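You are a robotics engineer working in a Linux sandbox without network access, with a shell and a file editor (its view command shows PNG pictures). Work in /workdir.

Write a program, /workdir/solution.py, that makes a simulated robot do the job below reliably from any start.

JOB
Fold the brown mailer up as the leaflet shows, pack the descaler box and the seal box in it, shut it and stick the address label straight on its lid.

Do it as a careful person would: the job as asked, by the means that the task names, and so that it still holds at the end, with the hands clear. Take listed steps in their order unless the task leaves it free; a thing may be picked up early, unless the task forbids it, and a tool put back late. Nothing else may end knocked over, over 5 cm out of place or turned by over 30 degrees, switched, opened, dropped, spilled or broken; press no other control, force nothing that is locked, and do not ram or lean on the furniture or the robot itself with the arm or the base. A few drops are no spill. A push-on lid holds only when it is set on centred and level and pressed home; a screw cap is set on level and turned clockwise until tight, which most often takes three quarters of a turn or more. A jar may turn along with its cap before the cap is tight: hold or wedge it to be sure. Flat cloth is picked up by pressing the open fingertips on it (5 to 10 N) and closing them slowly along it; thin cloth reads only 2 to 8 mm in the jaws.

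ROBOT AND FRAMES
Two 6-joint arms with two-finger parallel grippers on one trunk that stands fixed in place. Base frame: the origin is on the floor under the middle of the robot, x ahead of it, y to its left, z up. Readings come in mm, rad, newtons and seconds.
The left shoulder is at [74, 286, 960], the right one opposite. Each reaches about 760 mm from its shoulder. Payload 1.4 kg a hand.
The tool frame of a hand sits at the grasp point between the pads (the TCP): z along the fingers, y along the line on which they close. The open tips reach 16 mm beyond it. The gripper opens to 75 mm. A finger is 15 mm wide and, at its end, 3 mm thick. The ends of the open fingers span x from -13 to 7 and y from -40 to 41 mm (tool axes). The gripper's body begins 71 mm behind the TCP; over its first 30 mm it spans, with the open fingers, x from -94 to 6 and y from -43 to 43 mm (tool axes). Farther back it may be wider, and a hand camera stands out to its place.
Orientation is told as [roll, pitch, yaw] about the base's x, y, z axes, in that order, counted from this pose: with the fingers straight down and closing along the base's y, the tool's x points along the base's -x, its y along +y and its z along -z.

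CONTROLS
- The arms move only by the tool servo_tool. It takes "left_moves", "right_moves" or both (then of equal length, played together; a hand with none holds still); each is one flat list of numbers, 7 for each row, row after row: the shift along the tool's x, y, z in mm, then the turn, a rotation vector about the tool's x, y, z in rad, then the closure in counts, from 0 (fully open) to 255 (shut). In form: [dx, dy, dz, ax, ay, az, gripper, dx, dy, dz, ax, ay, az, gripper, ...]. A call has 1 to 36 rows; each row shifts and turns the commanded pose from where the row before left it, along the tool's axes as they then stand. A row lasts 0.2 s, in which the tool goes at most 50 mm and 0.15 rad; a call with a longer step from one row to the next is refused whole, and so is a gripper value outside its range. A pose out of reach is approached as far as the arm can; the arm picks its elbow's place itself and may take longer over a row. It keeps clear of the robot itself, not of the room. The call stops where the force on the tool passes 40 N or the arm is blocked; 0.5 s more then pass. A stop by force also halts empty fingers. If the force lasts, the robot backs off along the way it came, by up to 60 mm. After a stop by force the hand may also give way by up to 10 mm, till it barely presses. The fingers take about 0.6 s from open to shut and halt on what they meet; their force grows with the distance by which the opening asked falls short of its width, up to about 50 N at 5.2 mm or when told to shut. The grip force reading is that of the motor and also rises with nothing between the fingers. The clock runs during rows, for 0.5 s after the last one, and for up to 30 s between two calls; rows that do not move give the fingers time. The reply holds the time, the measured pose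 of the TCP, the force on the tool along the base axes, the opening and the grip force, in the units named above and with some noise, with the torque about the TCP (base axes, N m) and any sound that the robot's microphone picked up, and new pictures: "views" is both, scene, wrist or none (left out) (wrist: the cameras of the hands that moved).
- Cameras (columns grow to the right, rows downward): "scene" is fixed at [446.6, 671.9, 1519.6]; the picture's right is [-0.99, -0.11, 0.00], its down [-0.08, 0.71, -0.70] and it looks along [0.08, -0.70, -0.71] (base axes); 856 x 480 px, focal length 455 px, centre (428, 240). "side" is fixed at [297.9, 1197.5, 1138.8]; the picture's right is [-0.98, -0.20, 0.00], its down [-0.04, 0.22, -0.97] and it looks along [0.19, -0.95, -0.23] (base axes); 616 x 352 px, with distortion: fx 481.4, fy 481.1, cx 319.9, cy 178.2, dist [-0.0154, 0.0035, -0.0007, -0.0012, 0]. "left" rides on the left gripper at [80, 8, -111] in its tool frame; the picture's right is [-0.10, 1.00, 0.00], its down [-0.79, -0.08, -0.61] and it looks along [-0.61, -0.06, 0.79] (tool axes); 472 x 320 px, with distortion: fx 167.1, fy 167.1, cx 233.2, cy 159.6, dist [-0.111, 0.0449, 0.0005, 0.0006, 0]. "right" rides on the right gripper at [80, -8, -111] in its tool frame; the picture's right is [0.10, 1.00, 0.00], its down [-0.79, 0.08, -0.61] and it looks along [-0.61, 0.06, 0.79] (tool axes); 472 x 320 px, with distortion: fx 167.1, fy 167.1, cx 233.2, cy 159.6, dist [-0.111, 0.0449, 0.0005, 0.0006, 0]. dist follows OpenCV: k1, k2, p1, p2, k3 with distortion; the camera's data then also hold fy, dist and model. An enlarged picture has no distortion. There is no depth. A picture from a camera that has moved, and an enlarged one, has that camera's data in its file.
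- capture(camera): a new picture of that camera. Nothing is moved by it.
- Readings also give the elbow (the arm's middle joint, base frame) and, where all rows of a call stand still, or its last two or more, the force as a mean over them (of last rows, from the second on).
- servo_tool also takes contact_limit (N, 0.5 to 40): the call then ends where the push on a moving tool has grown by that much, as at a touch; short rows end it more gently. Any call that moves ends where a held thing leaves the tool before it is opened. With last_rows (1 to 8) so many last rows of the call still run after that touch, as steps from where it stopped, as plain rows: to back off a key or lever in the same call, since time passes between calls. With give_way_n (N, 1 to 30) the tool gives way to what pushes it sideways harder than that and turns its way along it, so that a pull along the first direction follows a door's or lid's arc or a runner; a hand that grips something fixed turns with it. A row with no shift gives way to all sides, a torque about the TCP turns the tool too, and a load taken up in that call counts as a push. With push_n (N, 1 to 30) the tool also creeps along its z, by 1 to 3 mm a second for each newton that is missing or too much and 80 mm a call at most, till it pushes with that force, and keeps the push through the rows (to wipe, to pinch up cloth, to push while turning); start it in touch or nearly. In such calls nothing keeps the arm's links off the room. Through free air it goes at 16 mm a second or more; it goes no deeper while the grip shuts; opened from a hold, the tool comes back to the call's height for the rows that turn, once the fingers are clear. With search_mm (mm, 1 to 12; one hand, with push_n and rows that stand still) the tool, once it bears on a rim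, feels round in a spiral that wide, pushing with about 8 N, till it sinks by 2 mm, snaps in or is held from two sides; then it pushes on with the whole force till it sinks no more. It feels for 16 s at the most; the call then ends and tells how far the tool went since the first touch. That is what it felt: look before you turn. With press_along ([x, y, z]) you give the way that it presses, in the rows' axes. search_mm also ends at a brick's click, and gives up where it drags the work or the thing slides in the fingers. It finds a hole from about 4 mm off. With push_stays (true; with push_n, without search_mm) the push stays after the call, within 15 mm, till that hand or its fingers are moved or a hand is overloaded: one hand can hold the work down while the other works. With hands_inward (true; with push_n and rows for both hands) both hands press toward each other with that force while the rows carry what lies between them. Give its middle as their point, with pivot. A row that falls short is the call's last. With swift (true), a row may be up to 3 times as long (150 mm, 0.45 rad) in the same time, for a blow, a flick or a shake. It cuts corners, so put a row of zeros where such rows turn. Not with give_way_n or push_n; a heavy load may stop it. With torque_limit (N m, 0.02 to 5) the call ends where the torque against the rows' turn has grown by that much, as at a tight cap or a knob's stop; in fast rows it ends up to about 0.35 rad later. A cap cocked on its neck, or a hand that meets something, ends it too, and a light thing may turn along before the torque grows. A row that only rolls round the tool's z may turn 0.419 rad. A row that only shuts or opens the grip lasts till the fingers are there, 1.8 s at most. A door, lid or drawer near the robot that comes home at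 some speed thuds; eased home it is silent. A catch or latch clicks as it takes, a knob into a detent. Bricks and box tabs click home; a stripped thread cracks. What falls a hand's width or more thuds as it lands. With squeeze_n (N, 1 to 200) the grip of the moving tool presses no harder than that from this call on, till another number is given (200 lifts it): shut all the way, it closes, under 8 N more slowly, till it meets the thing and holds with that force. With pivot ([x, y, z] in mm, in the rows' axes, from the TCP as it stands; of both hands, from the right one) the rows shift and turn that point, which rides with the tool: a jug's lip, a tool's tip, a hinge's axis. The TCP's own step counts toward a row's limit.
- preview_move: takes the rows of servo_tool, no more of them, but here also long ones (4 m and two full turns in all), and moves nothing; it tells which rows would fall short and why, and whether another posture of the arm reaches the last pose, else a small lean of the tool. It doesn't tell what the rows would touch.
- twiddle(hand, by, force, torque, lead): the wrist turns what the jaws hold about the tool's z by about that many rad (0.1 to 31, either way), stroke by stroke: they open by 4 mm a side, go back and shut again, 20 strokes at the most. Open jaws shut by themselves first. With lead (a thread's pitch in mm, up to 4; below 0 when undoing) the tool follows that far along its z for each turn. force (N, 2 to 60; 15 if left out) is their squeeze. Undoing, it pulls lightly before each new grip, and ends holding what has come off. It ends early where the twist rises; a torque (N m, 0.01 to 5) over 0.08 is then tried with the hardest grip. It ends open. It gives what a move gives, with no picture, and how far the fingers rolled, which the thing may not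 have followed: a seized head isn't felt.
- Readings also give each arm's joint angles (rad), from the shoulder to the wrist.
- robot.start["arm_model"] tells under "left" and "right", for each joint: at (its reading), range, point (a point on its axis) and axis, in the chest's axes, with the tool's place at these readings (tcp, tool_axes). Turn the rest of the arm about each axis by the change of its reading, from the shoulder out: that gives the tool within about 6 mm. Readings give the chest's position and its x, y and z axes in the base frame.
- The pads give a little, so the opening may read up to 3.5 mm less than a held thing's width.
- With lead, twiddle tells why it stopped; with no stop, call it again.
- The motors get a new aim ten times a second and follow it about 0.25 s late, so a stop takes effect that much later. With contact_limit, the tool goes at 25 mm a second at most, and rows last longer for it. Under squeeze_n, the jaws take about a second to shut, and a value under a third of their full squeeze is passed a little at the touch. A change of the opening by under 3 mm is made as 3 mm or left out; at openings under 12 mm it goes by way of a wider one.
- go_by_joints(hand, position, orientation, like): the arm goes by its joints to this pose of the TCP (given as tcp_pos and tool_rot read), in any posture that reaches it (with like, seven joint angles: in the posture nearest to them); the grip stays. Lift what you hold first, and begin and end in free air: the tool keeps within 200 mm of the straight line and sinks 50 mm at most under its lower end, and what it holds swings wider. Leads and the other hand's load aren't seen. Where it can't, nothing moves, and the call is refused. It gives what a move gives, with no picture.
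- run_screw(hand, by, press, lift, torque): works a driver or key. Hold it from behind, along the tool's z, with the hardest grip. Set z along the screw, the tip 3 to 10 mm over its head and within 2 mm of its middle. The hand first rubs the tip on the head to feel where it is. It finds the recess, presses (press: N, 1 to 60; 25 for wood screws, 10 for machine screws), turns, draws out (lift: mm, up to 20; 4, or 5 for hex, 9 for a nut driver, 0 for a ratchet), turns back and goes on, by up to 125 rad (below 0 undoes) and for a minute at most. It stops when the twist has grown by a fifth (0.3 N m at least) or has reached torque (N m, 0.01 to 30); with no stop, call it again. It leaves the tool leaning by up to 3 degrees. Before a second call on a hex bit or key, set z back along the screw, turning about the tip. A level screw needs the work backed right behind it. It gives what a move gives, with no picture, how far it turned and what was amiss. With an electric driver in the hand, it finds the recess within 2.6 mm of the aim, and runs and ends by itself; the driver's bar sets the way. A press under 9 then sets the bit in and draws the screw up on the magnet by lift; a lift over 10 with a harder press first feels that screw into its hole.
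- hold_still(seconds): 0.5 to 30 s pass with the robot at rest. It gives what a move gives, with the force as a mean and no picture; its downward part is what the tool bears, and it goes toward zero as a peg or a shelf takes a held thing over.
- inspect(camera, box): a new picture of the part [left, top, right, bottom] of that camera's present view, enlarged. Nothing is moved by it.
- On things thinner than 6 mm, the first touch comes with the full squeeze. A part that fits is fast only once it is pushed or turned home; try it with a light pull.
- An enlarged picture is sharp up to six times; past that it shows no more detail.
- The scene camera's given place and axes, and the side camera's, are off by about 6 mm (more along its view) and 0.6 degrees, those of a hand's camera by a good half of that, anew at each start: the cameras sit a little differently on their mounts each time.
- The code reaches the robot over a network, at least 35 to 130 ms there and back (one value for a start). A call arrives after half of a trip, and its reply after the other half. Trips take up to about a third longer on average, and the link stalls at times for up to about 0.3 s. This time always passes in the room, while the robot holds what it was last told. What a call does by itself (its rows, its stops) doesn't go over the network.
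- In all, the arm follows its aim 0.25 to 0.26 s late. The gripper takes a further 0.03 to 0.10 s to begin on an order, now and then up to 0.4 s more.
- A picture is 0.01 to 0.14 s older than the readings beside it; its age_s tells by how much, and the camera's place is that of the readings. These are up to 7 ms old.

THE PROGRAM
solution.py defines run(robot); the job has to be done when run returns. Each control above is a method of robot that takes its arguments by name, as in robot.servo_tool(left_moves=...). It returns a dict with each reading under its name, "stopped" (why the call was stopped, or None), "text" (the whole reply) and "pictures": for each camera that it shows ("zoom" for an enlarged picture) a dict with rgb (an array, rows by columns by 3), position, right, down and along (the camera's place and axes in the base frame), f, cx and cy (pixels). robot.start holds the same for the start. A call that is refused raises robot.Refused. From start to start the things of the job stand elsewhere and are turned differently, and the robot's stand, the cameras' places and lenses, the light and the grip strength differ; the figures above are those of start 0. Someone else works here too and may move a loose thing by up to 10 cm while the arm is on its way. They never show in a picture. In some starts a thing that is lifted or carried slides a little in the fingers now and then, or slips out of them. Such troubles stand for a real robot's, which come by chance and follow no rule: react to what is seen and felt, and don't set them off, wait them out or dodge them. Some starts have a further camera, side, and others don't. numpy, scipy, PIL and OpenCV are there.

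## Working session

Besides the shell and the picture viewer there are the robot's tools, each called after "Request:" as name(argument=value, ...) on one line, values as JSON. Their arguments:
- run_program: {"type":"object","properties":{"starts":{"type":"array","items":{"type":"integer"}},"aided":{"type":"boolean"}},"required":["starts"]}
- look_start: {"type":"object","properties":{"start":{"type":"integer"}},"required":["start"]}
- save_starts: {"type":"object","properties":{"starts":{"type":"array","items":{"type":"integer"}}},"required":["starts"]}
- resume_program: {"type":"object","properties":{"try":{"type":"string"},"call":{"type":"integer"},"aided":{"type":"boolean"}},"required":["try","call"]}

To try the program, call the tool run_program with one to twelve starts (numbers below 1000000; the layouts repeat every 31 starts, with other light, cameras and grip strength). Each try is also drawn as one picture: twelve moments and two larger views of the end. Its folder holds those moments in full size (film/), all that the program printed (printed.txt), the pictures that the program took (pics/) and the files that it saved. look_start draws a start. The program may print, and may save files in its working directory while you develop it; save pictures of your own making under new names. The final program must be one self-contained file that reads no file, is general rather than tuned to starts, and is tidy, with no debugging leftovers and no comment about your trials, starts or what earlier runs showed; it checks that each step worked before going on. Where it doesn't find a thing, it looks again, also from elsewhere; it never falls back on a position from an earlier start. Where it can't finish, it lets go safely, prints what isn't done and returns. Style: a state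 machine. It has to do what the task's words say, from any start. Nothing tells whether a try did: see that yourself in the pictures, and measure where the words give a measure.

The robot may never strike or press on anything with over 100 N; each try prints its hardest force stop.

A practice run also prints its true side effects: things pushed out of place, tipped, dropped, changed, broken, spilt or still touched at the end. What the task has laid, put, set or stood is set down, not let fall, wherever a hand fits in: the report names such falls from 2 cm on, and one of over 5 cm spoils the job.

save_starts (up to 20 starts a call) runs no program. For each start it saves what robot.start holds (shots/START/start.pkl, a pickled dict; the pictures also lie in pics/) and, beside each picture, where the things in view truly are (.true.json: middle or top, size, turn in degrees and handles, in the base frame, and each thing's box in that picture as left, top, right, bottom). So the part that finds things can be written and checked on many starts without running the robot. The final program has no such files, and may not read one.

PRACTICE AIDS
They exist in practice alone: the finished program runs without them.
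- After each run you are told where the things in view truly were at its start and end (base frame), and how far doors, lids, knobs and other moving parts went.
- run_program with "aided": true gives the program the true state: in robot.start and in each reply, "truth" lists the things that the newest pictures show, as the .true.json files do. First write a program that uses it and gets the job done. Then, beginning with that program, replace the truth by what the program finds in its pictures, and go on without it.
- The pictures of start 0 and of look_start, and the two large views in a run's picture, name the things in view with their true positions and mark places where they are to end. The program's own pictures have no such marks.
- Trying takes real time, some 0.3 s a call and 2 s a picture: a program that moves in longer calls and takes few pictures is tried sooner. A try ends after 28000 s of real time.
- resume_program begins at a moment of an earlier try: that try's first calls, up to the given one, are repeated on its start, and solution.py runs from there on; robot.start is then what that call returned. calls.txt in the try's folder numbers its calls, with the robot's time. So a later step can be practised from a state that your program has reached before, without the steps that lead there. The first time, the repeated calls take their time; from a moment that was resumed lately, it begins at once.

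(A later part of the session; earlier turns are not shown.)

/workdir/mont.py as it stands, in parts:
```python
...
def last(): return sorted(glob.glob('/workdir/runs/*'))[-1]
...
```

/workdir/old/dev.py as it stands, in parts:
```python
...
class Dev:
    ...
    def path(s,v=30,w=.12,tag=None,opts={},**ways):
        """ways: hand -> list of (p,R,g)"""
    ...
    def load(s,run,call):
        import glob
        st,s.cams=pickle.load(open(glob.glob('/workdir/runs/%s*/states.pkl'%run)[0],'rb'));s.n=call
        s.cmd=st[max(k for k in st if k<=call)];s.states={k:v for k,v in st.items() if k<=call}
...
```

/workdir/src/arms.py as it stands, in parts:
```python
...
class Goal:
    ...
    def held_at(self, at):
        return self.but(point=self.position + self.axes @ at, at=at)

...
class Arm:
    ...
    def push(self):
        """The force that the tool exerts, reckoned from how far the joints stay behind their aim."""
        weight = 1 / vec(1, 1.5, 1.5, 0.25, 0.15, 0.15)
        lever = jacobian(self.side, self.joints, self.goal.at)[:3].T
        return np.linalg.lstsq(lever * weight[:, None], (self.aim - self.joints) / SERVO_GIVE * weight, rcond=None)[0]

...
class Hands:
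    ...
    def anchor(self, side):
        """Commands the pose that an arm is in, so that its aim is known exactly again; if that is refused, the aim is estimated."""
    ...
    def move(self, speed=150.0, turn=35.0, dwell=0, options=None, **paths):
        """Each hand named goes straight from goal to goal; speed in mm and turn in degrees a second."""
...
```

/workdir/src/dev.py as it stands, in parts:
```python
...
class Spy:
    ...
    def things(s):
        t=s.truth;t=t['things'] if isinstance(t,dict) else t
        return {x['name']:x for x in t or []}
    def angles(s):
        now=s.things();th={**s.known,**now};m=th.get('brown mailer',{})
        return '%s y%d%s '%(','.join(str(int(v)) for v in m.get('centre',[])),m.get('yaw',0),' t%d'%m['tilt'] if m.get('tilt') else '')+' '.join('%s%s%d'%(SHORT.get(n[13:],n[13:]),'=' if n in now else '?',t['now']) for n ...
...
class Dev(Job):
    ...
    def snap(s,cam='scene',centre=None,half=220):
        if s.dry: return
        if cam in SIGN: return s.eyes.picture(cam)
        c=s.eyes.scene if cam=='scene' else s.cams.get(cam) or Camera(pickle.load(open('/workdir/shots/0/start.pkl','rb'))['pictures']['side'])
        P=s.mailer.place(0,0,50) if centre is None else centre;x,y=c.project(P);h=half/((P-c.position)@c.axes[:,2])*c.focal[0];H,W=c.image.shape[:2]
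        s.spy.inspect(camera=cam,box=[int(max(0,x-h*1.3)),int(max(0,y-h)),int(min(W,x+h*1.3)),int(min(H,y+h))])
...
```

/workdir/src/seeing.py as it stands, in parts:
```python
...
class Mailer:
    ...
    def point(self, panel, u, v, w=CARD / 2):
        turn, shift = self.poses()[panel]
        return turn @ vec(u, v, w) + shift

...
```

View /workdir/pics/m.png

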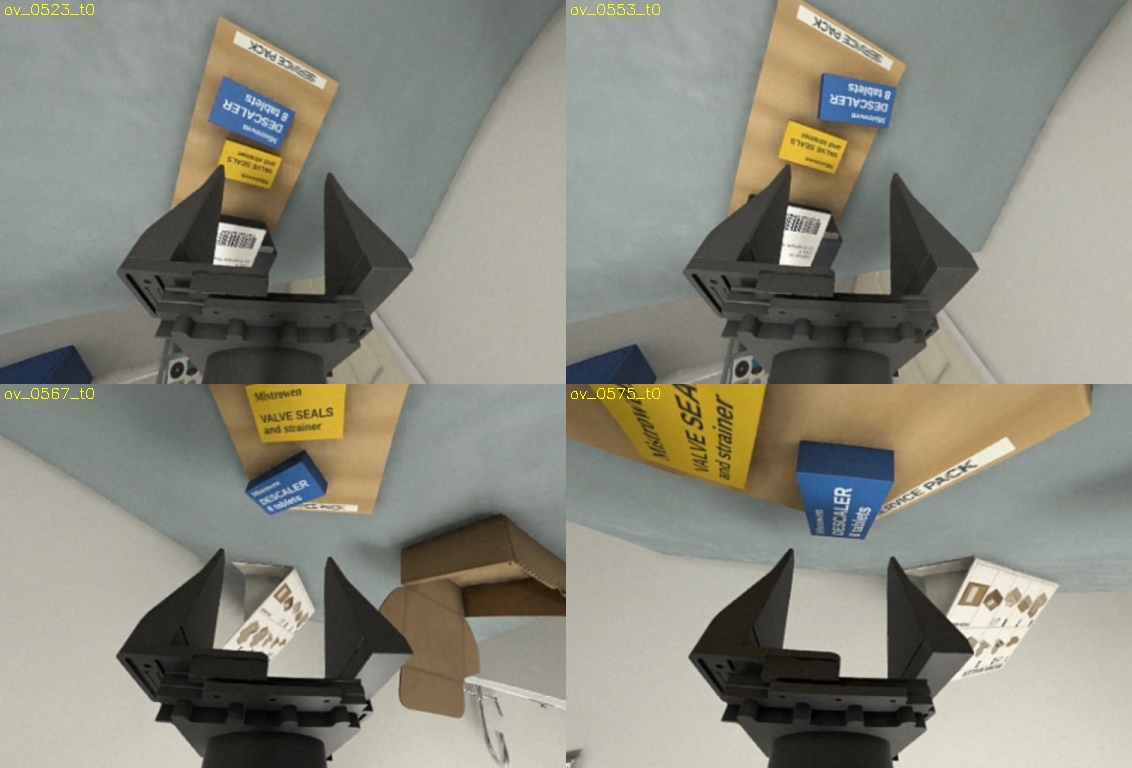

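```bash
cd /workdir && sed -n 225,480p src/folding.py
```

```text
            hands.track("right", [pushing(angle, force)])
            self.show(f"push {angle}", "right")
        hands["right"].trim = np.zeros(6)
        hands.move(speed=80, right=[pushing(128, 3)] + [pushing(angle, off=2) for angle in (110, 90, 72, 60)])
        self.lift_off("right", self.mailer.place.axes @ vec(-20, -40, 90))
        self.lift_off("left", 110 * Z)
        self.mailer.angles.update({"front": 73, "left front ear": -3, "right front ear": -3})
        self.look({"front": 20, "back": 6, "lid": 8}, 12)

    def close_on(self, side, goal, least=1.2, squeeze=40):
        self.hands.move(dwell=5, options={"squeeze_n": squeeze}, **{side: goal.but(gap=0)})
        if self.hands[side].gap < least:
            raise Trouble(f"the {side} hand closed on nothing")
        self.hands[side].holding = True

    def take_over(self, side, grip, way, least, spot):
        """A hand comes down along a wall and closes on it; the hand that held the mailer till then lets go."""
        self.swing(side, grip.shifted(1.6 * way))
        self.hands.move(speed=100, **{side: grip.shifted(way)})
        self.hands.settle(side, within=1.5)
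        self.hands.move(speed=80, **{side: grip})
        self.hands.settle(side, within=1.5)
        self.close_on(side, grip, least)
        self.release()
        self.note_hold(side, spot)

    def hold_front(self, across, skew):
        """The left hand takes the front wall, unless it holds the mailer already, and sets that wall upright."""
        if self.held and self.held[0] == "left":
            return
        mailer, spot = self.mailer, vec(across, -HALF_DEPTH, 0)
        grip = mailer.gripping("front", (across, -103), skew * U, 36)
        self.take_over("left", grip, -50 * mailer.poses()["front"][0][:, 1], 1.2, spot)
        turn = about(mailer.place.axes[:, 0], mailer.angles["front"] - 90)
        self.hands.move(speed=60, left=grip.turned(mailer.point("front", *spot[:2]), turn, gap=0))
        mailer.angles["front"] = 90
        self.note_hold("left", spot)

    def hold_side(self, side):
        """A hand takes the rolled wall on its side, unless it holds the mailer already."""
        if not (self.held and self.held[0] == side):
            place, spot = self.mailer.place, SIGN[side] * 95 * U
            self.take_over(side, Goal(place(spot + vec(0, -10, 25)), place.axes @ leaning(0, 36, -V), 34), 55 * Z, 6, spot)

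    def carry(self, target, press=HOLD_DOWN, helped=False, within=20.0):
        """The hand that holds the mailer sets it in a place, unless it lies there, and presses it on the table; the other may go along."""
        hands, place, side = self.hands, self.mailer.place, self.held[0]
        goals = {side: hands[side].goal.but(force=(0, 0, 0))}
        if helped:
            goals[OTHER[side]] = hands[OTHER[side]].goal
        shift, turn = target.origin - place.origin, target.yaw - place.yaw
        if self.lies_at(target, within) and abs(turn) < within / 4:
            return hands.move(speed=60, **{side: goals[side].but(force=-press * Z)})
        places = [place.moved(*shift[:2] * t, turn * t).raised(5) for t in np.linspace(0, 1, 2 + int(abs(turn) / 15))]
        self.mailer.place = target
        hands.move(speed=100, turn=30, **{hand: [goal.carried(place, there) for there in places] for hand, goal in goals.items()})
        hands.settle(side, within=1.5)
        goals[side] = goals[side].but(force=-press * Z)
        hands.move(speed=40, **{hand: goal.carried(place, target) for hand, goal in goals.items()})
        self.show("set down", side)

    def fold_ears(self, side):
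        self.look({"back": 5, "lid": 5, f"{side} back ear": 8, f"{side} front ear": 8})
        self.fold_ear(side, "back")
        self.fold_ear(side, "front")

    def ears_are_in(self, side):
        """An ear that still stands out shows against the table; one that is in hardly shows at all."""
        ears = dict.fromkeys((f"{side} back ear", f"{side} front ear"), 70)
        self.look({"back": 8, "lid": 4, **ears})
        if min(map(self.mailer.angles.get, ears)) < EAR_IS_IN:
            self.look_closer(side, self.mailer.place(SIGN[side] * 120, 0, 30), ears)
        folded = [ear for ear in ears if self.mailer.angles[ear] > EAR_IS_IN]
        self.mailer.angles.update(dict.fromkeys(folded, 83))
        return len(folded) == 2

    def fold_ear(self, side, wall, most=150):
        """Sweeps an ear round with the closed fingertips, so far that it springs back to about square."""
        hands, s, ear = self.hands, SIGN[side], f"{side} {wall} ear"
        start, (u, v), leans = EAR_STROKES[wall]

        def pushing(angle, off=0.0):
            along_u, along_v, facing = (np.interp(angle, EAR_KNOTS, values) for values in zip(*leans))
            axes = self.mailer.place.axes @ leaning(s * along_u, along_v, vec(*polar(facing), 0) * [s, 1, 1])
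            return self.pushing(ear, (s * u, v - (angle - 60) / 20 * (wall == "back")), axes, angle, off=off)

        self.follow()
        ready = pushing(start, 14)
        beside = ready.shifted(self.mailer.place.axes @ vec(s * 12, 10, 4) * (wall == "back"))
        self.swing(side, ready.shifted(-70 * ready.axes[:, 2] + 15 * Z))
        hands.move(speed=100, **{side: beside.shifted(-35 * ready.axes[:, 2])})
        hands.settle(side, within=2)
        hands.move(speed=100, **{side: [beside, ready]})
        self.show("ready", side)
        for angles in np.array_split(np.linspace(start, most, 14), 5):
            self.follow()
            hands.move(speed=70, **{side: [pushing(angle) for angle in angles]})
            hands[side].correct(gain=0.5)
            self.show(f"ear {angles[-1]:.0f}", side)
        hands.settle(side, within=1.5, tries=2)
        self.show("most", side)
        hands.move(speed=80, **{side: [pushing(angle, 2) for angle in (most - 15, 105, 85)]})
        self.lift_off(side, -70 * hands[side].goal.axes[:, 2])
        self.mailer.angles[ear] = 0.54 * most

    def raise_side(self, side, target=None):
        """Scoops up a side's inner wall, grips it, and draws the outer wall up by it while the mailer slides to the target."""
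        hands, holder, s = self.hands, OTHER[side], SIGN[side]
        self.follow()
        down, place, skew, inner = hands[holder].goal, self.mailer.place, 0.65 * V, f"{side} inner"

        def folded(outer, rolled):
            return self.mailer.folded({f"{side} outer": outer, f"{side} rim": rolled / 2, inner: rolled / 2})

        outward, axes = s * place.axes[:, 0], folded(8, 54).gripping(inner, (0, 0), skew).axes

        def on_edge(angle, gap, off=0.0):
            along, up = polar(angle)
            force = min(1.6, angle / 15) * (along * Z - up * outward) - 1.5 * along * (along * outward + up * Z)
            return Goal(place(s * (164 + (66 + off) * along), -8, 14 - 4 * up + 66 * up), axes, gap,
                        vec(0, np.sign(axes[:, 1] @ outward) * gap / 2, 6), 0 * Z if off else force)

        self.swing(side, on_edge(0, 60, 14).shifted(60 * Z))
        rolled = self.mailer.angles[f"{holder} outer"] > 45
        lifted = place.raised(8, vec(-s * (HALF_WIDTH if rolled else SIDE_EDGE), 0, 0), about(V, -(2.2 if rolled else 1.5) * s))
        hands.move(speed=80, **{side: on_edge(0, 60, 14), holder: down.carried(place, lifted, force=Z)})
        hands.settle(side, within=2)
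        self.show("beside", side, holder)
        hands.move(speed=40, **{side: on_edge(0, 60, -5)})
        hands[side].correct([Z], gain=0.5)
        hands.move(speed=40, **{side: [on_edge(4, 60, -5), on_edge(14, 60)]})
        self.show("on edge", side, holder)
        hands.move(speed=60, **{side: on_edge(30, 60), holder: down})
        for angle, gap in ((30, 60), (45, 50), (60, 40), (68, 30)):
            hands.track(side, [on_edge(angle, gap)])
            self.show(f"scooped {angle}", side, holder)

        def pulling(outer, rolled, gap=0.0, force=0.0):
            state = folded(outer, rolled)
            return state.gripping(inner, (214 * s, -8), skew, gap).but(force=force * state.poses()[f"{side} outer"][0][:, 2])

        self.follow()
        hands.track(side, [pulling(5, 57, 26)])
        hands.settle(side, within=2)
        self.show("round", side)
        self.close_on(side, pulling(5, 57))
        self.show("gripped", side)
        hands[side].trim = np.zeros(6)
        hands.move(speed=60, **{side: [pulling(20, 48, force=1.5), pulling(35, 38, force=2)]})
        self.show("pulled", side, holder)
        if target:
            self.carry(target, helped=True)
            self.show("carried", side, holder)
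        for outer, rolled in ((55, 25), (75, 12), (88, 2), (96, -4)):
            self.follow()
            hands.move(speed=60, **{side: pulling(outer, rolled, force=1.5 + outer / 60)})
            turn = folded(outer, rolled).poses()[f"{side} outer"][0]
            hands[side].correct([turn[:, 0], turn[:, 1]], gain=0.6)
            self.show(f"outer {outer}", side, holder)
            if np.linalg.norm(hands[side].miss()[:3]) > 45:
                break
        hands[side].trim = np.zeros(6)
        hands.move(speed=80, **{side: [pulling(75, 12, force=1), pulling(55, 25)]})
        hands[side].holding = False
        hands.move(dwell=2, **{side: pulling(55, 25, 40)})
        hands.move(**{side: pulling(55, 25, 40).shifted(50 * Z)})
        self.mailer = folded(45, 20)
        self.look({f"{side} outer": 20, f"{side} rim": 10, "back": 5})

    def stand_back_wall(self, side):
        """Turns the back wall quite upright by its folded ear, which would else hold the side's rim up."""
        hands, place = self.hands, self.mailer.place
        grip = Goal(place(SIGN[side] * 99, 35, 49), place.axes @ leaning(0, 43, -V), 36)
        self.swing(side, grip.shifted(60 * Z))
        hands.move(**{side: grip.shifted(30 * Z)})
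        hands.settle(side, within=2)
        hands.move(speed=80, **{side: grip})
        hands.settle(side, within=2, tries=2)
        self.close_on(side, grip, -np.inf, 30)
        self.show("ear", side)
        drawn = grip.turned(place(0, HALF_DEPTH, 0), about(place.axes[:, 0], np.clip(96 - self.mailer.angles["back"], 7, 17)))
        drawn = drawn.shifted(-3 * SIGN[side] * place.axes[:, 0], gap=0, force=place.axes @ vec(0, -1.5, -1.5))
        hands.move(speed=40, dwell=2, **{side: drawn})
        self.show("stood", side)
        self.let_go(side, 30, 70 * Z)
        self.mailer.angles["back"] = 90
        self.look({f"{side} outer": 15}, 4)

    def straddling(self, side, inner, outer, force=(0, 0)):
        """The goal with the fingers across a side wall; each tip, and the force, is given outward and upward."""
        s, place = SIGN[side], self.mailer.place
        span = np.subtract(outer, inner)
        along, lean = (np.interp(inner[1], (8, 60), values) for values in ((11, 4), (36, 33)))
        axes = place.axes @ about(V, s * np.degrees(np.arctan2(-span[1], span[0]))) @ leaning(0, lean, -V)
        gap = np.linalg.norm(span)
        at = TIP - Y * gap / 2 * np.sign(axes[:, 1] @ place.axes[:, 0] * s)
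        return Goal(place(s * inner[0], along, inner[1]), axes, gap, at, place.axes @ vec(s * force[0], 0, force[1]))

    def roll_side(self, side):
        """One finger holds the outer wall up while the other rolls the inner wall over and down, and then draws it home."""
        hands, outward = self.hands, SIGN[side] * self.mailer.place.axes[:, 0]
        self.clicks_before.setdefault(side, hands.heard.count("click"))
        if self.mailer.angles[f"{side} rim"] + self.mailer.angles[f"{side} inner"] < 60:
            if self.mailer.angles["back"] < 88 or side == "right":
                self.stand_back_wall(side)
            u, _, height = abs(self.mailer.place.local(self.mailer.point(f"{side} inner", SIGN[side] * SIDE_EDGE, 0)))
            edge = vec(max(u, 180), min(height, 101))
            start, path = self.straddling(side, edge + (25, -21), edge + (48, -32)), ((edge + (2, -21), edge + (27, -34), (0, 0)), *ROLL)
        else:
            start, path = self.straddling(side, (150, 96), (185, 34)), ROLL_ANEW
        self.swing(side, start.shifted(60 * Z))
        hands.move(**{side: start})
        hands.settle(side, within=2)
        for inner, outer, force in path:
            hands.track(side, [self.straddling(side, inner, outer, force)], pressed=[outward] if outer[0] < 100 else ())
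            self.show(f"roll {inner}", side)
            if np.linalg.norm(hands[side].miss()[:3]) > 22:
                raise Trouble(f"the {side} hand was caught in rolling the wall")
        self.mailer.angles.update({f"{side} outer": 60, f"{side} rim": 55, f"{side} inner": 65})
        hands.settle(side, pressed=[outward], within=1.5, tries=2)
        self.show("low", side)
        for inner in (65, 74, 82):
            closing = self.straddling(side, (inner, 8), (99, 8 + (99 - inner) / 20), (-1, -1))
            hands.move(speed=40, dwell=1, options={"squeeze_n": 30}, **{side: closing})
            self.show(f"close {inner}", side)
        self.seat_tabs(side)
        self.mailer.angles.update({f"{side} {part}": 90 for part in ("outer", "rim", "inner", "front ear", "back ear")})
        self.look({"lid": 5, f"{side} outer": 20})
        if self.mailer.angles[f"{side} outer"] < 75:
            raise Trouble(f"the {side} wall has sprung open")
        self.mailer.angles[f"{side} outer"] = 90

    def seat_tabs(self, side):
        """A pinch at the wall's foot brings the tabs over their slots; the fingers then only guide it while the palm presses the rim."""
        hands, arm, s, place = self.hands, self.hands[side], SIGN[side], self.mailer.place
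        pinch = self.straddling(side, (94, 8), (95, 8)).but(gap=0)
        hands.move(speed=60, dwell=4, options={"squeeze_n": 35}, **{side: pinch})
        self.mailer.place = place = place.moved(*(place.local(arm.point())[0] - s * 95.3) * place.axes[:2, 0], 0)
        self.note_hold(*self.held[:2])
        self.show(f"pinched {place.local(arm.point()).round()}", side, OTHER[side])
        arm.trim = np.zeros(6)
        hands.move(dwell=2, **{side: pinch.but(point=arm.point(pinch.at), gap=16)})
        palm = Goal(place(s * 95.3, -40, WALL + 5), place.axes @ leaning(0, 46, -V), 16, PALM)
        hands.move(speed=60, **{side: palm})
        for gap in (9.2, 9.0, 9.5, 8.6, 9.2, 8.0, 9.8):
            hands.move(dwell=6, **{side: palm.but(gap=gap)})
            self.show(f"shut {gap} g{arm.gap}", side)
            for goal in (palm.but(force=-8 * Z, gap=gap), palm.but(force=-14 * Z, gap=gap), palm.but(force=-14 * Z)):
                if hands.heard.count("click") < self.clicks_before[side] + 2:
                    hands.move(speed=80, dwell=3, **{side: goal})
                    self.show(f"palm {goal.force[2]} g{arm.gap} {hands.heard.count('click')}", side)
            if hands.heard.count("click") >= self.clicks_before[side] + 2:
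                self.lift_off(side, 6 * Z)
                return self.let_go(side, 30, 60 * Z)
            hands.move(speed=100, **{side: palm})
        raise Trouble(f"the {side} tabs did not click")
```

```bash
cd /workdir; cat runs/121_start123/printed.txt | head -20; cat /tmp/seat.py
```

```text
Trouble in rolling right side: the right tabs did not click
Trouble in rolling right side: the right hand was caught in rolling the wall
Trouble in rolling right side: the right hand was caught in rolling the wall
Trouble in rolling right side: the right hand was caught in rolling the wall
Not done: rolling right side, and the steps after it
import glob,re,sys
for f in sorted(g for p in sys.argv[1:] for g in glob.glob(f'/workdir/runs/{p}*/log.txt')):
    L=open(f).read().split('\n');out=[]
    for i,l in enumerate(L):
        m=re.match(r'#\d+ pinched (\[.*?\]) \|([rl]) e(\S+)',l)
        if m:
            s=m[2].upper();g=lambda l,k:(re.search(r' '+k+r'[=?](-?\d+)',l) or [0,'0'])[1]
            st=lambda l:f"T{g(l,s+'T')}/I{g(l,s+'I')}"
            seq=[]
            for k in L[i+1:i+60]:
                if 'MARK' in k or 'TROUBLE' in k: break
                m2=re.match(r'#\d+ shut (\S+) g(\S+)',k)
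                if m2: seq.append(f'| {m2[1]}>{m2[2]} {st(k)}')
                m2=re.match(r'#\d+ palm (\S+) g(\S+) (\d)',k)
                if m2: seq.append(f"{g(k,s+'T')}"+('*' if int(m2[3])%2==0 and int(m2[3])>=(2 if s=='R' else 4) else "'" if int(m2[3])%2 else ''))
            print(f.split('/')[3].replace('start',''),s,st(l),'B'+g(l,'B'),'F'+g(l,'F'),' '.join(seq))
```

```bash
cd /workdir && python3 /tmp/seat.py 117 118 119 120 122 | awk -F'|' 'NF>2' | cut -c1-230; sed -n 1,40p src/folding.py
```

```text
117_87 R T69/I110 B91 F89 | 9.2>10.4 T69/I108 69 69 69 | 9.0>9.2 T70/I109 79 80*
117_88 R T69/I110 B91 F90 | 9.2>10.0 T69/I109 69 69 69 | 9.0>8.4 T74/I105 74 75 84*
117_89 R T69/I110 B90 F90 | 9.2>10.5 T69/I109 69 69 69 | 9.0>12.7 T69/I109 85*
117_90 R T69/I110 B91 F89 | 9.2>10.4 T69/I109 69 69 69 | 9.0>9.9 T78/I101 81*
117_91 L T69/I110 B91 F87 | 9.2>10.1 T69/I109 69 69 69 | 9.0>10.1 T69/I109 69 69 69 | 9.5>10.1 T69/I109 69 69 69 | 8.6>8.7 T70/I109 70 70 69 | 9.2>8.7 T77/I103 83*
119_104 L T69/I110 B90 F86 | 9.2>10.1 T69/I109 69 69 69 | 9.0>9.5 T75/I104 80*
119_93 L T69/I110 B90 F86 | 9.2>10.4 T69/I108 69 69 69 | 9.0>10.0 T69/I109 69 81*
119_96 R T67/I112 B91 F91 | 9.2>9.3 T66/I113 66 67 72 | 9.0>9.3 T65/I114 66 67 72 | 9.5>9.3 T69/I110 69 71 80*
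119_96 L T68/I111 B89 F88 | 9.2>10.5 T69/I108 69 69 69 | 9.0>10.2 T68/I109 69 69 69 | 9.5>11.8 T79/I99 83*
120_103 R T68/I111 B91 F89 | 9.2>9.2 T68/I111 69 71 69 | 9.0>9.2 T68/I111 68 74 80*
120_110 L T69/I110 B90 F87 | 9.2>10.2 T69/I109 69 69 69 | 9.0>13.0 T81/I97
120_112 R T68/I111 B91 F90 | 9.2>9.0 T70/I110 69 69 71 | 9.0>8.7 T69/I110 72 75 80*
120_113 R T69/I111 B90 F91 | 9.2>8.8 T68/I111 68 69 69 | 9.0>9.2 T69/I110 69 71 69 | 9.5>9.2 T69/I110 69 74 83*
120_115 L T69/I110 B89 F87 | 9.2>9.1 T70/I110 68 68 70 | 9.0>9.9 T78/I101 82*
122_123 L T69/I110 B89 F87 | 9.2>10.1 T68/I109 68 68 69 | 9.0>9.4 T80/I99
122_126 R T69/I110 B90 F89 | 9.2>10.7 T69/I108 69 69 69 | 9.0>10.4 T69/I109 69 69 69 | 9.5>9.2 T70/I109 80*
122_126 L T69/I110 B90 F86 | 9.2>10.4 T69/I109 69 69 69 | 9.0>10.0 T69/I109 72 81*
122_127 R T69/I110 B90 F90 | 9.2>10.3 T69/I109 69 69 69 | 9.0>10.3 T69/I109 69 69 69 | 9.5>13.0 T80/I99
122_127 L T70/I109 B89 F87 | 9.2>10.3 T69/I109 69 69 69 | 9.0>9.2 T71/I108 78 80*
122_130 R T68/I111 B91 F89 | 9.2>8.8 T69/I110 69 71 69 | 9.0>9.2 T68/I111 69 72 80*
122_131 R T70/I110 B90 F89 | 9.2>10.1 T69/I109 69 69 69 | 9.0>10.1 T69/I109 69 69 69 | 9.5>9.3 T78/I101 80*
122_135 L T69/I110 B89 F86 | 9.2>10.1 T69/I109 69 69 69 | 9.0>9.5 T76/I103 80*
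from skills import *

# ---------------------------------------------------------------- folding and shutting the mailer

TURNING_SPOT, WALL_SPOT = Frame(395, 280, 0), Frame(410, 235, 10)
ROLLING_SPOT, LEFT_SIDE_SPOT = Frame(388, 250, -78), Frame(410, 225, -84)
HOLD_DOWN, EAR_IS_IN, WING_IS_IN, LID_IS_TUCKED = 15.0, 25.0, 72.0, 72.0
PALM = vec(6, 0, -67)
EAR_KNOTS = (-36, 40, 100, 150)
EAR_STROKES = {  # how far back a right ear may stand, where it is touched, and at each knot the fingers' lean and where they face
    "back": (-46, (141, 96), ((-54, 20, 276), (-47, 25, 268), (-46, 42, 233), (-54, 55, 214))),
    "front": (-3, (136, -98), ((-46, 3, 249), (-46, 12, 249), (-46, 45, 249), (-62, 30, 249))),
}
LIFT_KNOTS = (20, 34, 46, 58, 66, 78)
LIFT_STROKE = (  # at each knot, the fingers' lean along u and v, their opening, and the share of the force that goes toward the crease
    (18, 56, 68, 0), (28, 49, 60, 0), (34, 42, 51, 0), (36, 36, 44, 0), (36, 49, 42, 0.2), (36, 58, 42, 0.3))
ROLL = (  # the inner and the outer fingertip, and the force, each outward and upward
    ((180, 88), (207, 72), (0, 0)), ((150, 105), (187, 77), (-1, 0)), ((105, 120), (150, 73), (-1.5, 0)),
    ((63, 108), (116, 55), (-2, -1.5)), ((45, 85), (99, 40), (-2, -3)), ((42, 64), (99, 38), (-1, -2.5)),
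    ((48, 40), (99, 30), (-1, -2)), ((54, 20), (99, 20), (-1, -2)), ((56, 8), (99, 9), (-1, -2)))
TUCK = (  # the lid's and the flap's angle, the fingers' lean and slack, and the force backward and downward
    (42, 78, 0, 20, 1.3, 1.6), (46, 92, 3, 10, 2.2, 2), (48, 106, 10, 5, 2.8, 2), (50, 118, 18, 3, 3, 1.8),
    (58, 118, 26, 2, 2.4, 2.2), (66, 120, 33, 2, 2, 2.6), (72, 124, 36, 2, 1.5, 3))
ROLL_ANEW = (((125, 98), (162, 36), (0, 0)), ((100, 102), (135, 42), (-1, 0)), ((65, 100), (108, 42), (-2, -1))) + ROLL[4:]


class Folding(Skills):
    def __init__(self, robot):
        super().__init__(robot)
        self.clicks_before = {}

    def find_blank(self):
        """Looks for the flat mailer with the scene camera, and failing that with a hand's."""
        self.park("left", "right")
        for side, spot in ((None, None), ("left", (430, 200)), ("right", (430, 0)), ("left", (400, 350))):
            view = self.lookout(side, vec(*spot, TABLE), 400) if side else self.eyes.scene_view()
            place, score = find_blank(view.camera)
            self.park("left", "right")
            if score > 0.45:
                self.mailer = Mailer(place)
```

```bash
cd /workdir && ls runs/121_start123 | head; wc -l runs/121_start123/calls.txt; sed -n 345,440p runs/121_start123/calls.txt | cut -c1-170
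```

```text
calls.txt
film
film.png
pics
printed.txt
solution.py
485 runs/121_start123/calls.txt
345 576.9 s go_by_joints
346 577.9 s servo_tool
347 580.0 s servo_tool
348 582.0 s servo_tool
349 583.9 s servo_tool
350 585.5 s servo_tool
351 587.4 s servo_tool
352 589.8 s servo_tool
353 591.8 s servo_tool
354 593.7 s servo_tool
355 595.1 s servo_tool
356 597.0 s servo_tool
357 599.2 s servo_tool
358 601.2 s servo_tool
359 603.1 s servo_tool
360 604.7 s servo_tool
361 606.6 s servo_tool
362 608.8 s servo_tool
363 610.9 s servo_tool
364 612.7 s servo_tool
365 614.3 s servo_tool
366 616.2 s servo_tool
367 618.6 s servo_tool
368 620.7 s servo_tool
369 622.5 s servo_tool
370 624.2 s servo_tool
371 626.0 s servo_tool
372 628.2 s servo_tool
373 630.3 s servo_tool
374 632.1 s servo_tool
375 633.8 s servo_tool
376 636.4 s servo_tool
377 637.2 s go_by_joints
378 638.0 s go_by_joints
379 639.1 s servo_tool
380 640.0 s servo_tool
381 640.8 s servo_tool
382 642.2 s servo_tool
383 643.5 s servo_tool
384 644.5 s servo_tool
385 645.9 s servo_tool
386 647.2 s servo_tool
387 652.8 s servo_tool
388 658.2 s servo_tool
389 658.4 s inspect
390 668.1 s servo_tool
391 669.2 s hold_still
392 669.3 s capture
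393 669.5 s inspect
394 669.6 s capture
395 671.9 s inspect
396 672.0 s capture
397 681.5 s servo_tool
398 687.0 s servo_tool
399 688.1 s servo_tool
400 689.1 s servo_tool
401 690.6 s servo_tool
402 693.4 s servo_tool
403 694.6 s servo_tool
404 695.9 s servo_tool
405 701.6 s servo_tool
406 702.7 s servo_tool
407 703.7 s servo_tool
408 704.8 s servo_tool
409 705.6 s servo_tool
410 706.6 s servo_tool
411 707.7 s servo_tool
412 708.9 s servo_tool
413 710.1 s servo_tool
414 711.2 s servo_tool
415 712.6 s servo_tool
416 713.9 s servo_tool
417 719.5 s servo_tool
418 725.2 s servo_tool
419 725.4 s inspect
420 735.1 s servo_tool
421 736.3 s hold_still
422 736.4 s capture
423 736.5 s inspect
424 736.7 s capture
425 738.8 s inspect
426 738.9 s capture
427 748.6 s servo_tool
428 754.2 s servo_tool
429 755.3 s servo_tool
430 756.3 s servo_tool
431 757.8 s servo_tool
432 758.8 s servo_tool
433 759.8 s servo_tool
434 762.6 s servo_tool
435 763.9 s servo_tool
436 765.1 s servo_tool
437 770.9 s servo_tool
438 772.1 s servo_tool
439 773.0 s go_by_joints
440 773.8 s go_by_joints
```

```bash
cd /workdir && sed -n 325,347p runs/121_start123/calls.txt | tr '\n' ';'; cat > solution.py <<'E'
import sys; sys.path.insert(0,'/workdir/src')
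from dev import *
def run(robot):
    s=Spy(robot);print({k:v for k,v in robot.start.items() if k not in('pictures','truth','text','arm_model')})
    for c in ('scene','right','left'):
        s.capture(camera=c);print(c,s.angles())
    s.inspect(camera='scene',box=[380,230,620,410])
E
```

```text
325 550.0 s servo_tool;326 551.0 s servo_tool;327 552.0 s servo_tool;328 553.2 s servo_tool;329 554.3 s servo_tool;330 555.8 s servo_tool;331 556.6 s go_by_joints;332 557.5 s go_by_joints;333 558.5 s servo_tool;334 559.3 s servo_tool;335 561.0 s servo_tool;336 562.2 s servo_tool;337 563.3 s servo_tool;338 565.9 s servo_tool;339 567.9 s servo_tool;340 569.8 s servo_tool;341 571.7 s servo_tool;342 573.6 s servo_tool;343 575.2 s servo_tool;344 576.0 s go_by_joints;345 576.9 s go_by_joints;346 577.9 s servo_tool;347 580.0 s servo_tool;
```

Request:
resume_program(try="121_start123", call=352, aided=true)

```text
start 123: the program ran to its end; ended at 590 s after 4 calls; force stops 0; side effects: sp box front is still touched; sp box right side is still touched; sp box right inner is still touched; picture: runs/125_start123/film.png
truly, at the start (base frame, mm): brown mailer middle [379.0, 241.0, 741.0], turned -41.0 degrees; descaler box middle [391.0, -250.0, 762.0], turned -35.0 degrees; brown mailer inside top [381.0, 244.0, 743.0], turned -41.0 degrees; seal box middle [440.0, -181.0, 761.0], turned -35.0 degrees; address label middle [496.0, -101.0, 827.0], turned -35.0 degrees; brown mailer front wall middle [318.0, 170.0, 741.0], turned to 0.0 degrees (shut 90.0, open 0.0); brown mailer left outer wall middle [280.0, 326.0, 741.0], turned to 0.0 degrees (shut 90.0, open 0.0); brown mailer back wall middle [440.0, 311.0, 741.0], turned to -0.0 degrees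 (shut 90.0, open 0.0); brown mailer left front ear middle [226.0, 251.0, 741.0], turned to -0.0 degrees (shut 90.0, open 0.0); brown mailer right outer wall middle [477.0, 156.0, 741.0], turned to 0.0 degrees (shut 90.0, open 0.0); brown mailer right front ear middle [412.0, 91.0, 741.0], turned to -0.0 degrees (shut 90.0, open 0.0); brown mailer left wall top middle [254.0, 348.0, 741.0], turned to 0.0 degrees (shut 90.0, open 0.0); brown mailer left back ear middle [346.0, 390.0, 741.0], turned to 0.0 degrees (shut 90.0, open 0.0); brown mailer right back ear middle [531.0, 230.0, 741.0], turned to 0.0 degrees (shut 90.0, open 0.0); brown mailer right wall top middle [504.0, 133.0, 741.0], turned to 0.0 degrees (shut 90.0, open 0.0); brown mailer left inner wall middle [228.0, 371.0, 741.0], turned to 0.0 degrees (shut 90.0, open 0.0)
truly, at the end (base frame, mm): brown mailer middle [385.0, 251.0, 741.0], turned -77.0 degrees; descaler box middle [391.0, -250.0, 762.0], turned -35.0 degrees; brown mailer inside top [389.0, 252.0, 743.0], turned -77.0 degrees; seal box middle [440.0, -181.0, 761.0], turned -35.0 degrees; address label middle [496.0, -101.0, 827.0], turned -35.0 degrees; brown mailer right back ear middle [439.0, 166.0, 771.0], turned to 89.6 degrees (shut 90.0, open 0.0); brown mailer right outer wall middle [407.0, 155.0, 773.0], turned to 90.0 degrees (shut 90.0, open 0.0); brown mailer right inner wall middle [406.0, 161.0, 776.0], turned to 111.0 degrees (shut 90.0, open 0.0); brown mailer right wall top middle [406.0, 158.0, 806.0], turned to 69.0 degrees (shut 90.0, open 0.0); brown mailer right front ear middle [373.0, 151.0, 772.0], turned to 89.6 degrees (shut 90.0, open 0.0); brown mailer left front ear middle [296.0, 356.0, 772.0], turned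 to -1.1 degrees (shut 90.0, open 0.0); brown mailer front wall middle [325.0, 237.0, 773.0], turned to 89.5 degrees (shut 90.0, open 0.0); brown mailer left outer wall middle [355.0, 378.0, 742.0], turned to 0.5 degrees (shut 90.0, open 0.0); brown mailer back wall middle [444.0, 265.0, 773.0], turned to 91.1 degrees (shut 90.0, open 0.0); brown mailer right lid wing middle [472.0, 158.0, 865.0], turned to 0.0 degrees (shut 90.0, open 0.0); brown mailer left wall top middle [347.0, 411.0, 742.0], turned to 0.8 degrees (shut 90.0, open 0.0)
truly, parts that move: brown mailer front wall turns from 90 (shut) to 0 (open) degrees: 0 at the start, 0 to 136.7 on the way, 89.5 at the end; brown mailer left outer wall turns from 90 (shut) to 0 (open) degrees: 0 at the start, 0 to 3.9 on the way, 0.5 at the end; brown mailer back wall turns from 90 (shut) to 0 (open) degrees: -0 at the start, -0 to 163.1 on the way, 91.1 at the end; brown mailer left front ear turns from 90 (shut) to 0 (open) degrees: -0 at the start, -3.7 to 1.3 on the way, -1.1 at the end; brown mailer right outer wall turns from 90 (shut) to 0 (open) degrees: 0 at the start, 0 to 90.4 on the way, 90 at the end; brown mailer right front ear turns from 90 (shut) to 0 (open) degrees: -0 at the start, -3.7 to 146.8 on the way, 89.6 at the end; brown mailer left wall top turns from 90 (shut) to 0 (open) degrees: 0 at the start, 0 to 0.8 on the way, 0.8 at the end; brown mailer left back ear turns from 90 (shut) to 0 (open) degrees: 0 at the start, -78.8 to 0 on the way, -44.1 at the end
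{'stopped': None, 'time_s': 589.8, 'left_tcp_pos': [309.3, 295.3, 778.2], 'left_tool_rot': [-0.035, -0.393, -1.358], 'left_contact_force': [-0.4, 1.6, 9.7], 'left_mean force': [-0.42, 1.64, 10.73], 'left_ft_torque': [0.01, -0.1, 0.17], 'left_finger_gap': 2.4, 'left_gripper_force': 37.0, 'left_joint angles': [-0.077, 0.257, 0.0, 2.426, 0.442, 1.176, -1.438], 'left_elbow': [147.1, 307.1, 1214.9], 'right_tcp_pos': [419.9, 167.6, 777.3], 'right_tool_rot': [0.005, -0.826, 0.259], 'right_contact_force': [0.8, -0.4, 2.0], 'right_mean force': [-0.66, -0.53, 1.34], 'right_ft_torque': [0.0, -0.03, -0.06], 'right_finger_gap': 9.1, 'right_gripper_force': 7.5, 'right_joint angles': [1.023, 1.044, 0.0, 1.23, 0.201, 2.101, 0.576], 'right_elbow': [189.1, -88.0, 1093.1], "right joints allow a turn about the tool's z of": [1.396, -1.396], 'chest position': [-0.1, -0.2, 960.0], 'chest axes': [[1.0, 0.0, 0.0001], [0.0, 1.0, 0.0001], [-0.0001, -0.0001, 1.0]]}
scene 385,251,741 y-77 B=91 F=89 lfe=-1 rbe=89 rfe=89 RI=111 RO=90 RT=69
right 385,251,741 y-77 B=91 F=89 lfe=-1 rbe=89 rfe=89 RI=111 RO=90 RT=69
left 385,251,741 y-77 B=91 F=89 lfe=-1 rbe=89 rfe=89 RI=111 RO=90 RT=69
```

```bash
cd /workdir && cat > /tmp/exp_head.py <<'E'
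import sys; sys.path.insert(0,'/workdir/src')
from dev import *
def setup(d):
    n,st,arms,ey=pickle.load(open('/workdir/runs/122_start123/cp_rolling_right_side.pkl','rb'))
    [st.pop(k,0) for k in('dry','touching','most','until','troubles_seen')];vars(d).update(st);vars(d.eyes).update(ey)
    for h in SIGN: d.hands[h].errors=arms[h].errors
    d.hands['left'].holding=True
    for h,g in (('left',0),('right',9.2)):
        d.hands.anchor(h);d.hands[h].goal=d.hands[h].goal.but(gap=g)
    d.hands.move(speed=60,left=d.hands['left'].goal.but(force=-15*Z))
def state(d,tag):
    t={**d.spy.known,**d.spy.things()};O,T,I=(t['brown mailer right '+k]['now'] for k in('outer wall','wall top','inner wall'))
    c=lambda a:np.cos(np.radians(a));s=lambda a:np.sin(np.radians(a));a=d.hands['right']
    print('%-22s O%.1f T%.1f I%.1f  tab u%.2f z%.2f g%.1f grip%.0f F%s push%s palm%s clicks %d'%(tag,O,T,I,98.3+63.1*c(O)+6.8*c(O+T)+65*c(O+T+I),1.5+63.1*s(O)+6.8*s(O+T)+65*s(O+T+I),a.gap,d.spy.last['right_gripper_force'],a.wrench[:3],a.push(),a.point(PALM),d.hands.heard.count('click')))
E
cat /tmp/exp_head.py > solution.py; cat >> solution.py <<'E'
@experiment
def run(d):
    setup(d);h=d.hands;d.spy.capture(camera='right');state(d,'start')
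    palm=h['right'].goal.held_at(PALM)
    d.spy.inspect(camera='right',box=[120,100,360,320])
    for f in (4,8,14,18,22,26):
        h.move(speed=80,dwell=3,right=palm.but(force=-f*Z));state(d,'press %d'%f)
    d.spy.inspect(camera='right',box=[120,100,360,320])
    d.snap(centre=h['right'].point(PALM),half=90)
    h.move(speed=80,dwell=3,right=palm.but(force=-26*Z,gap=16));state(d,'open')
E
```

```text
(no output)
```

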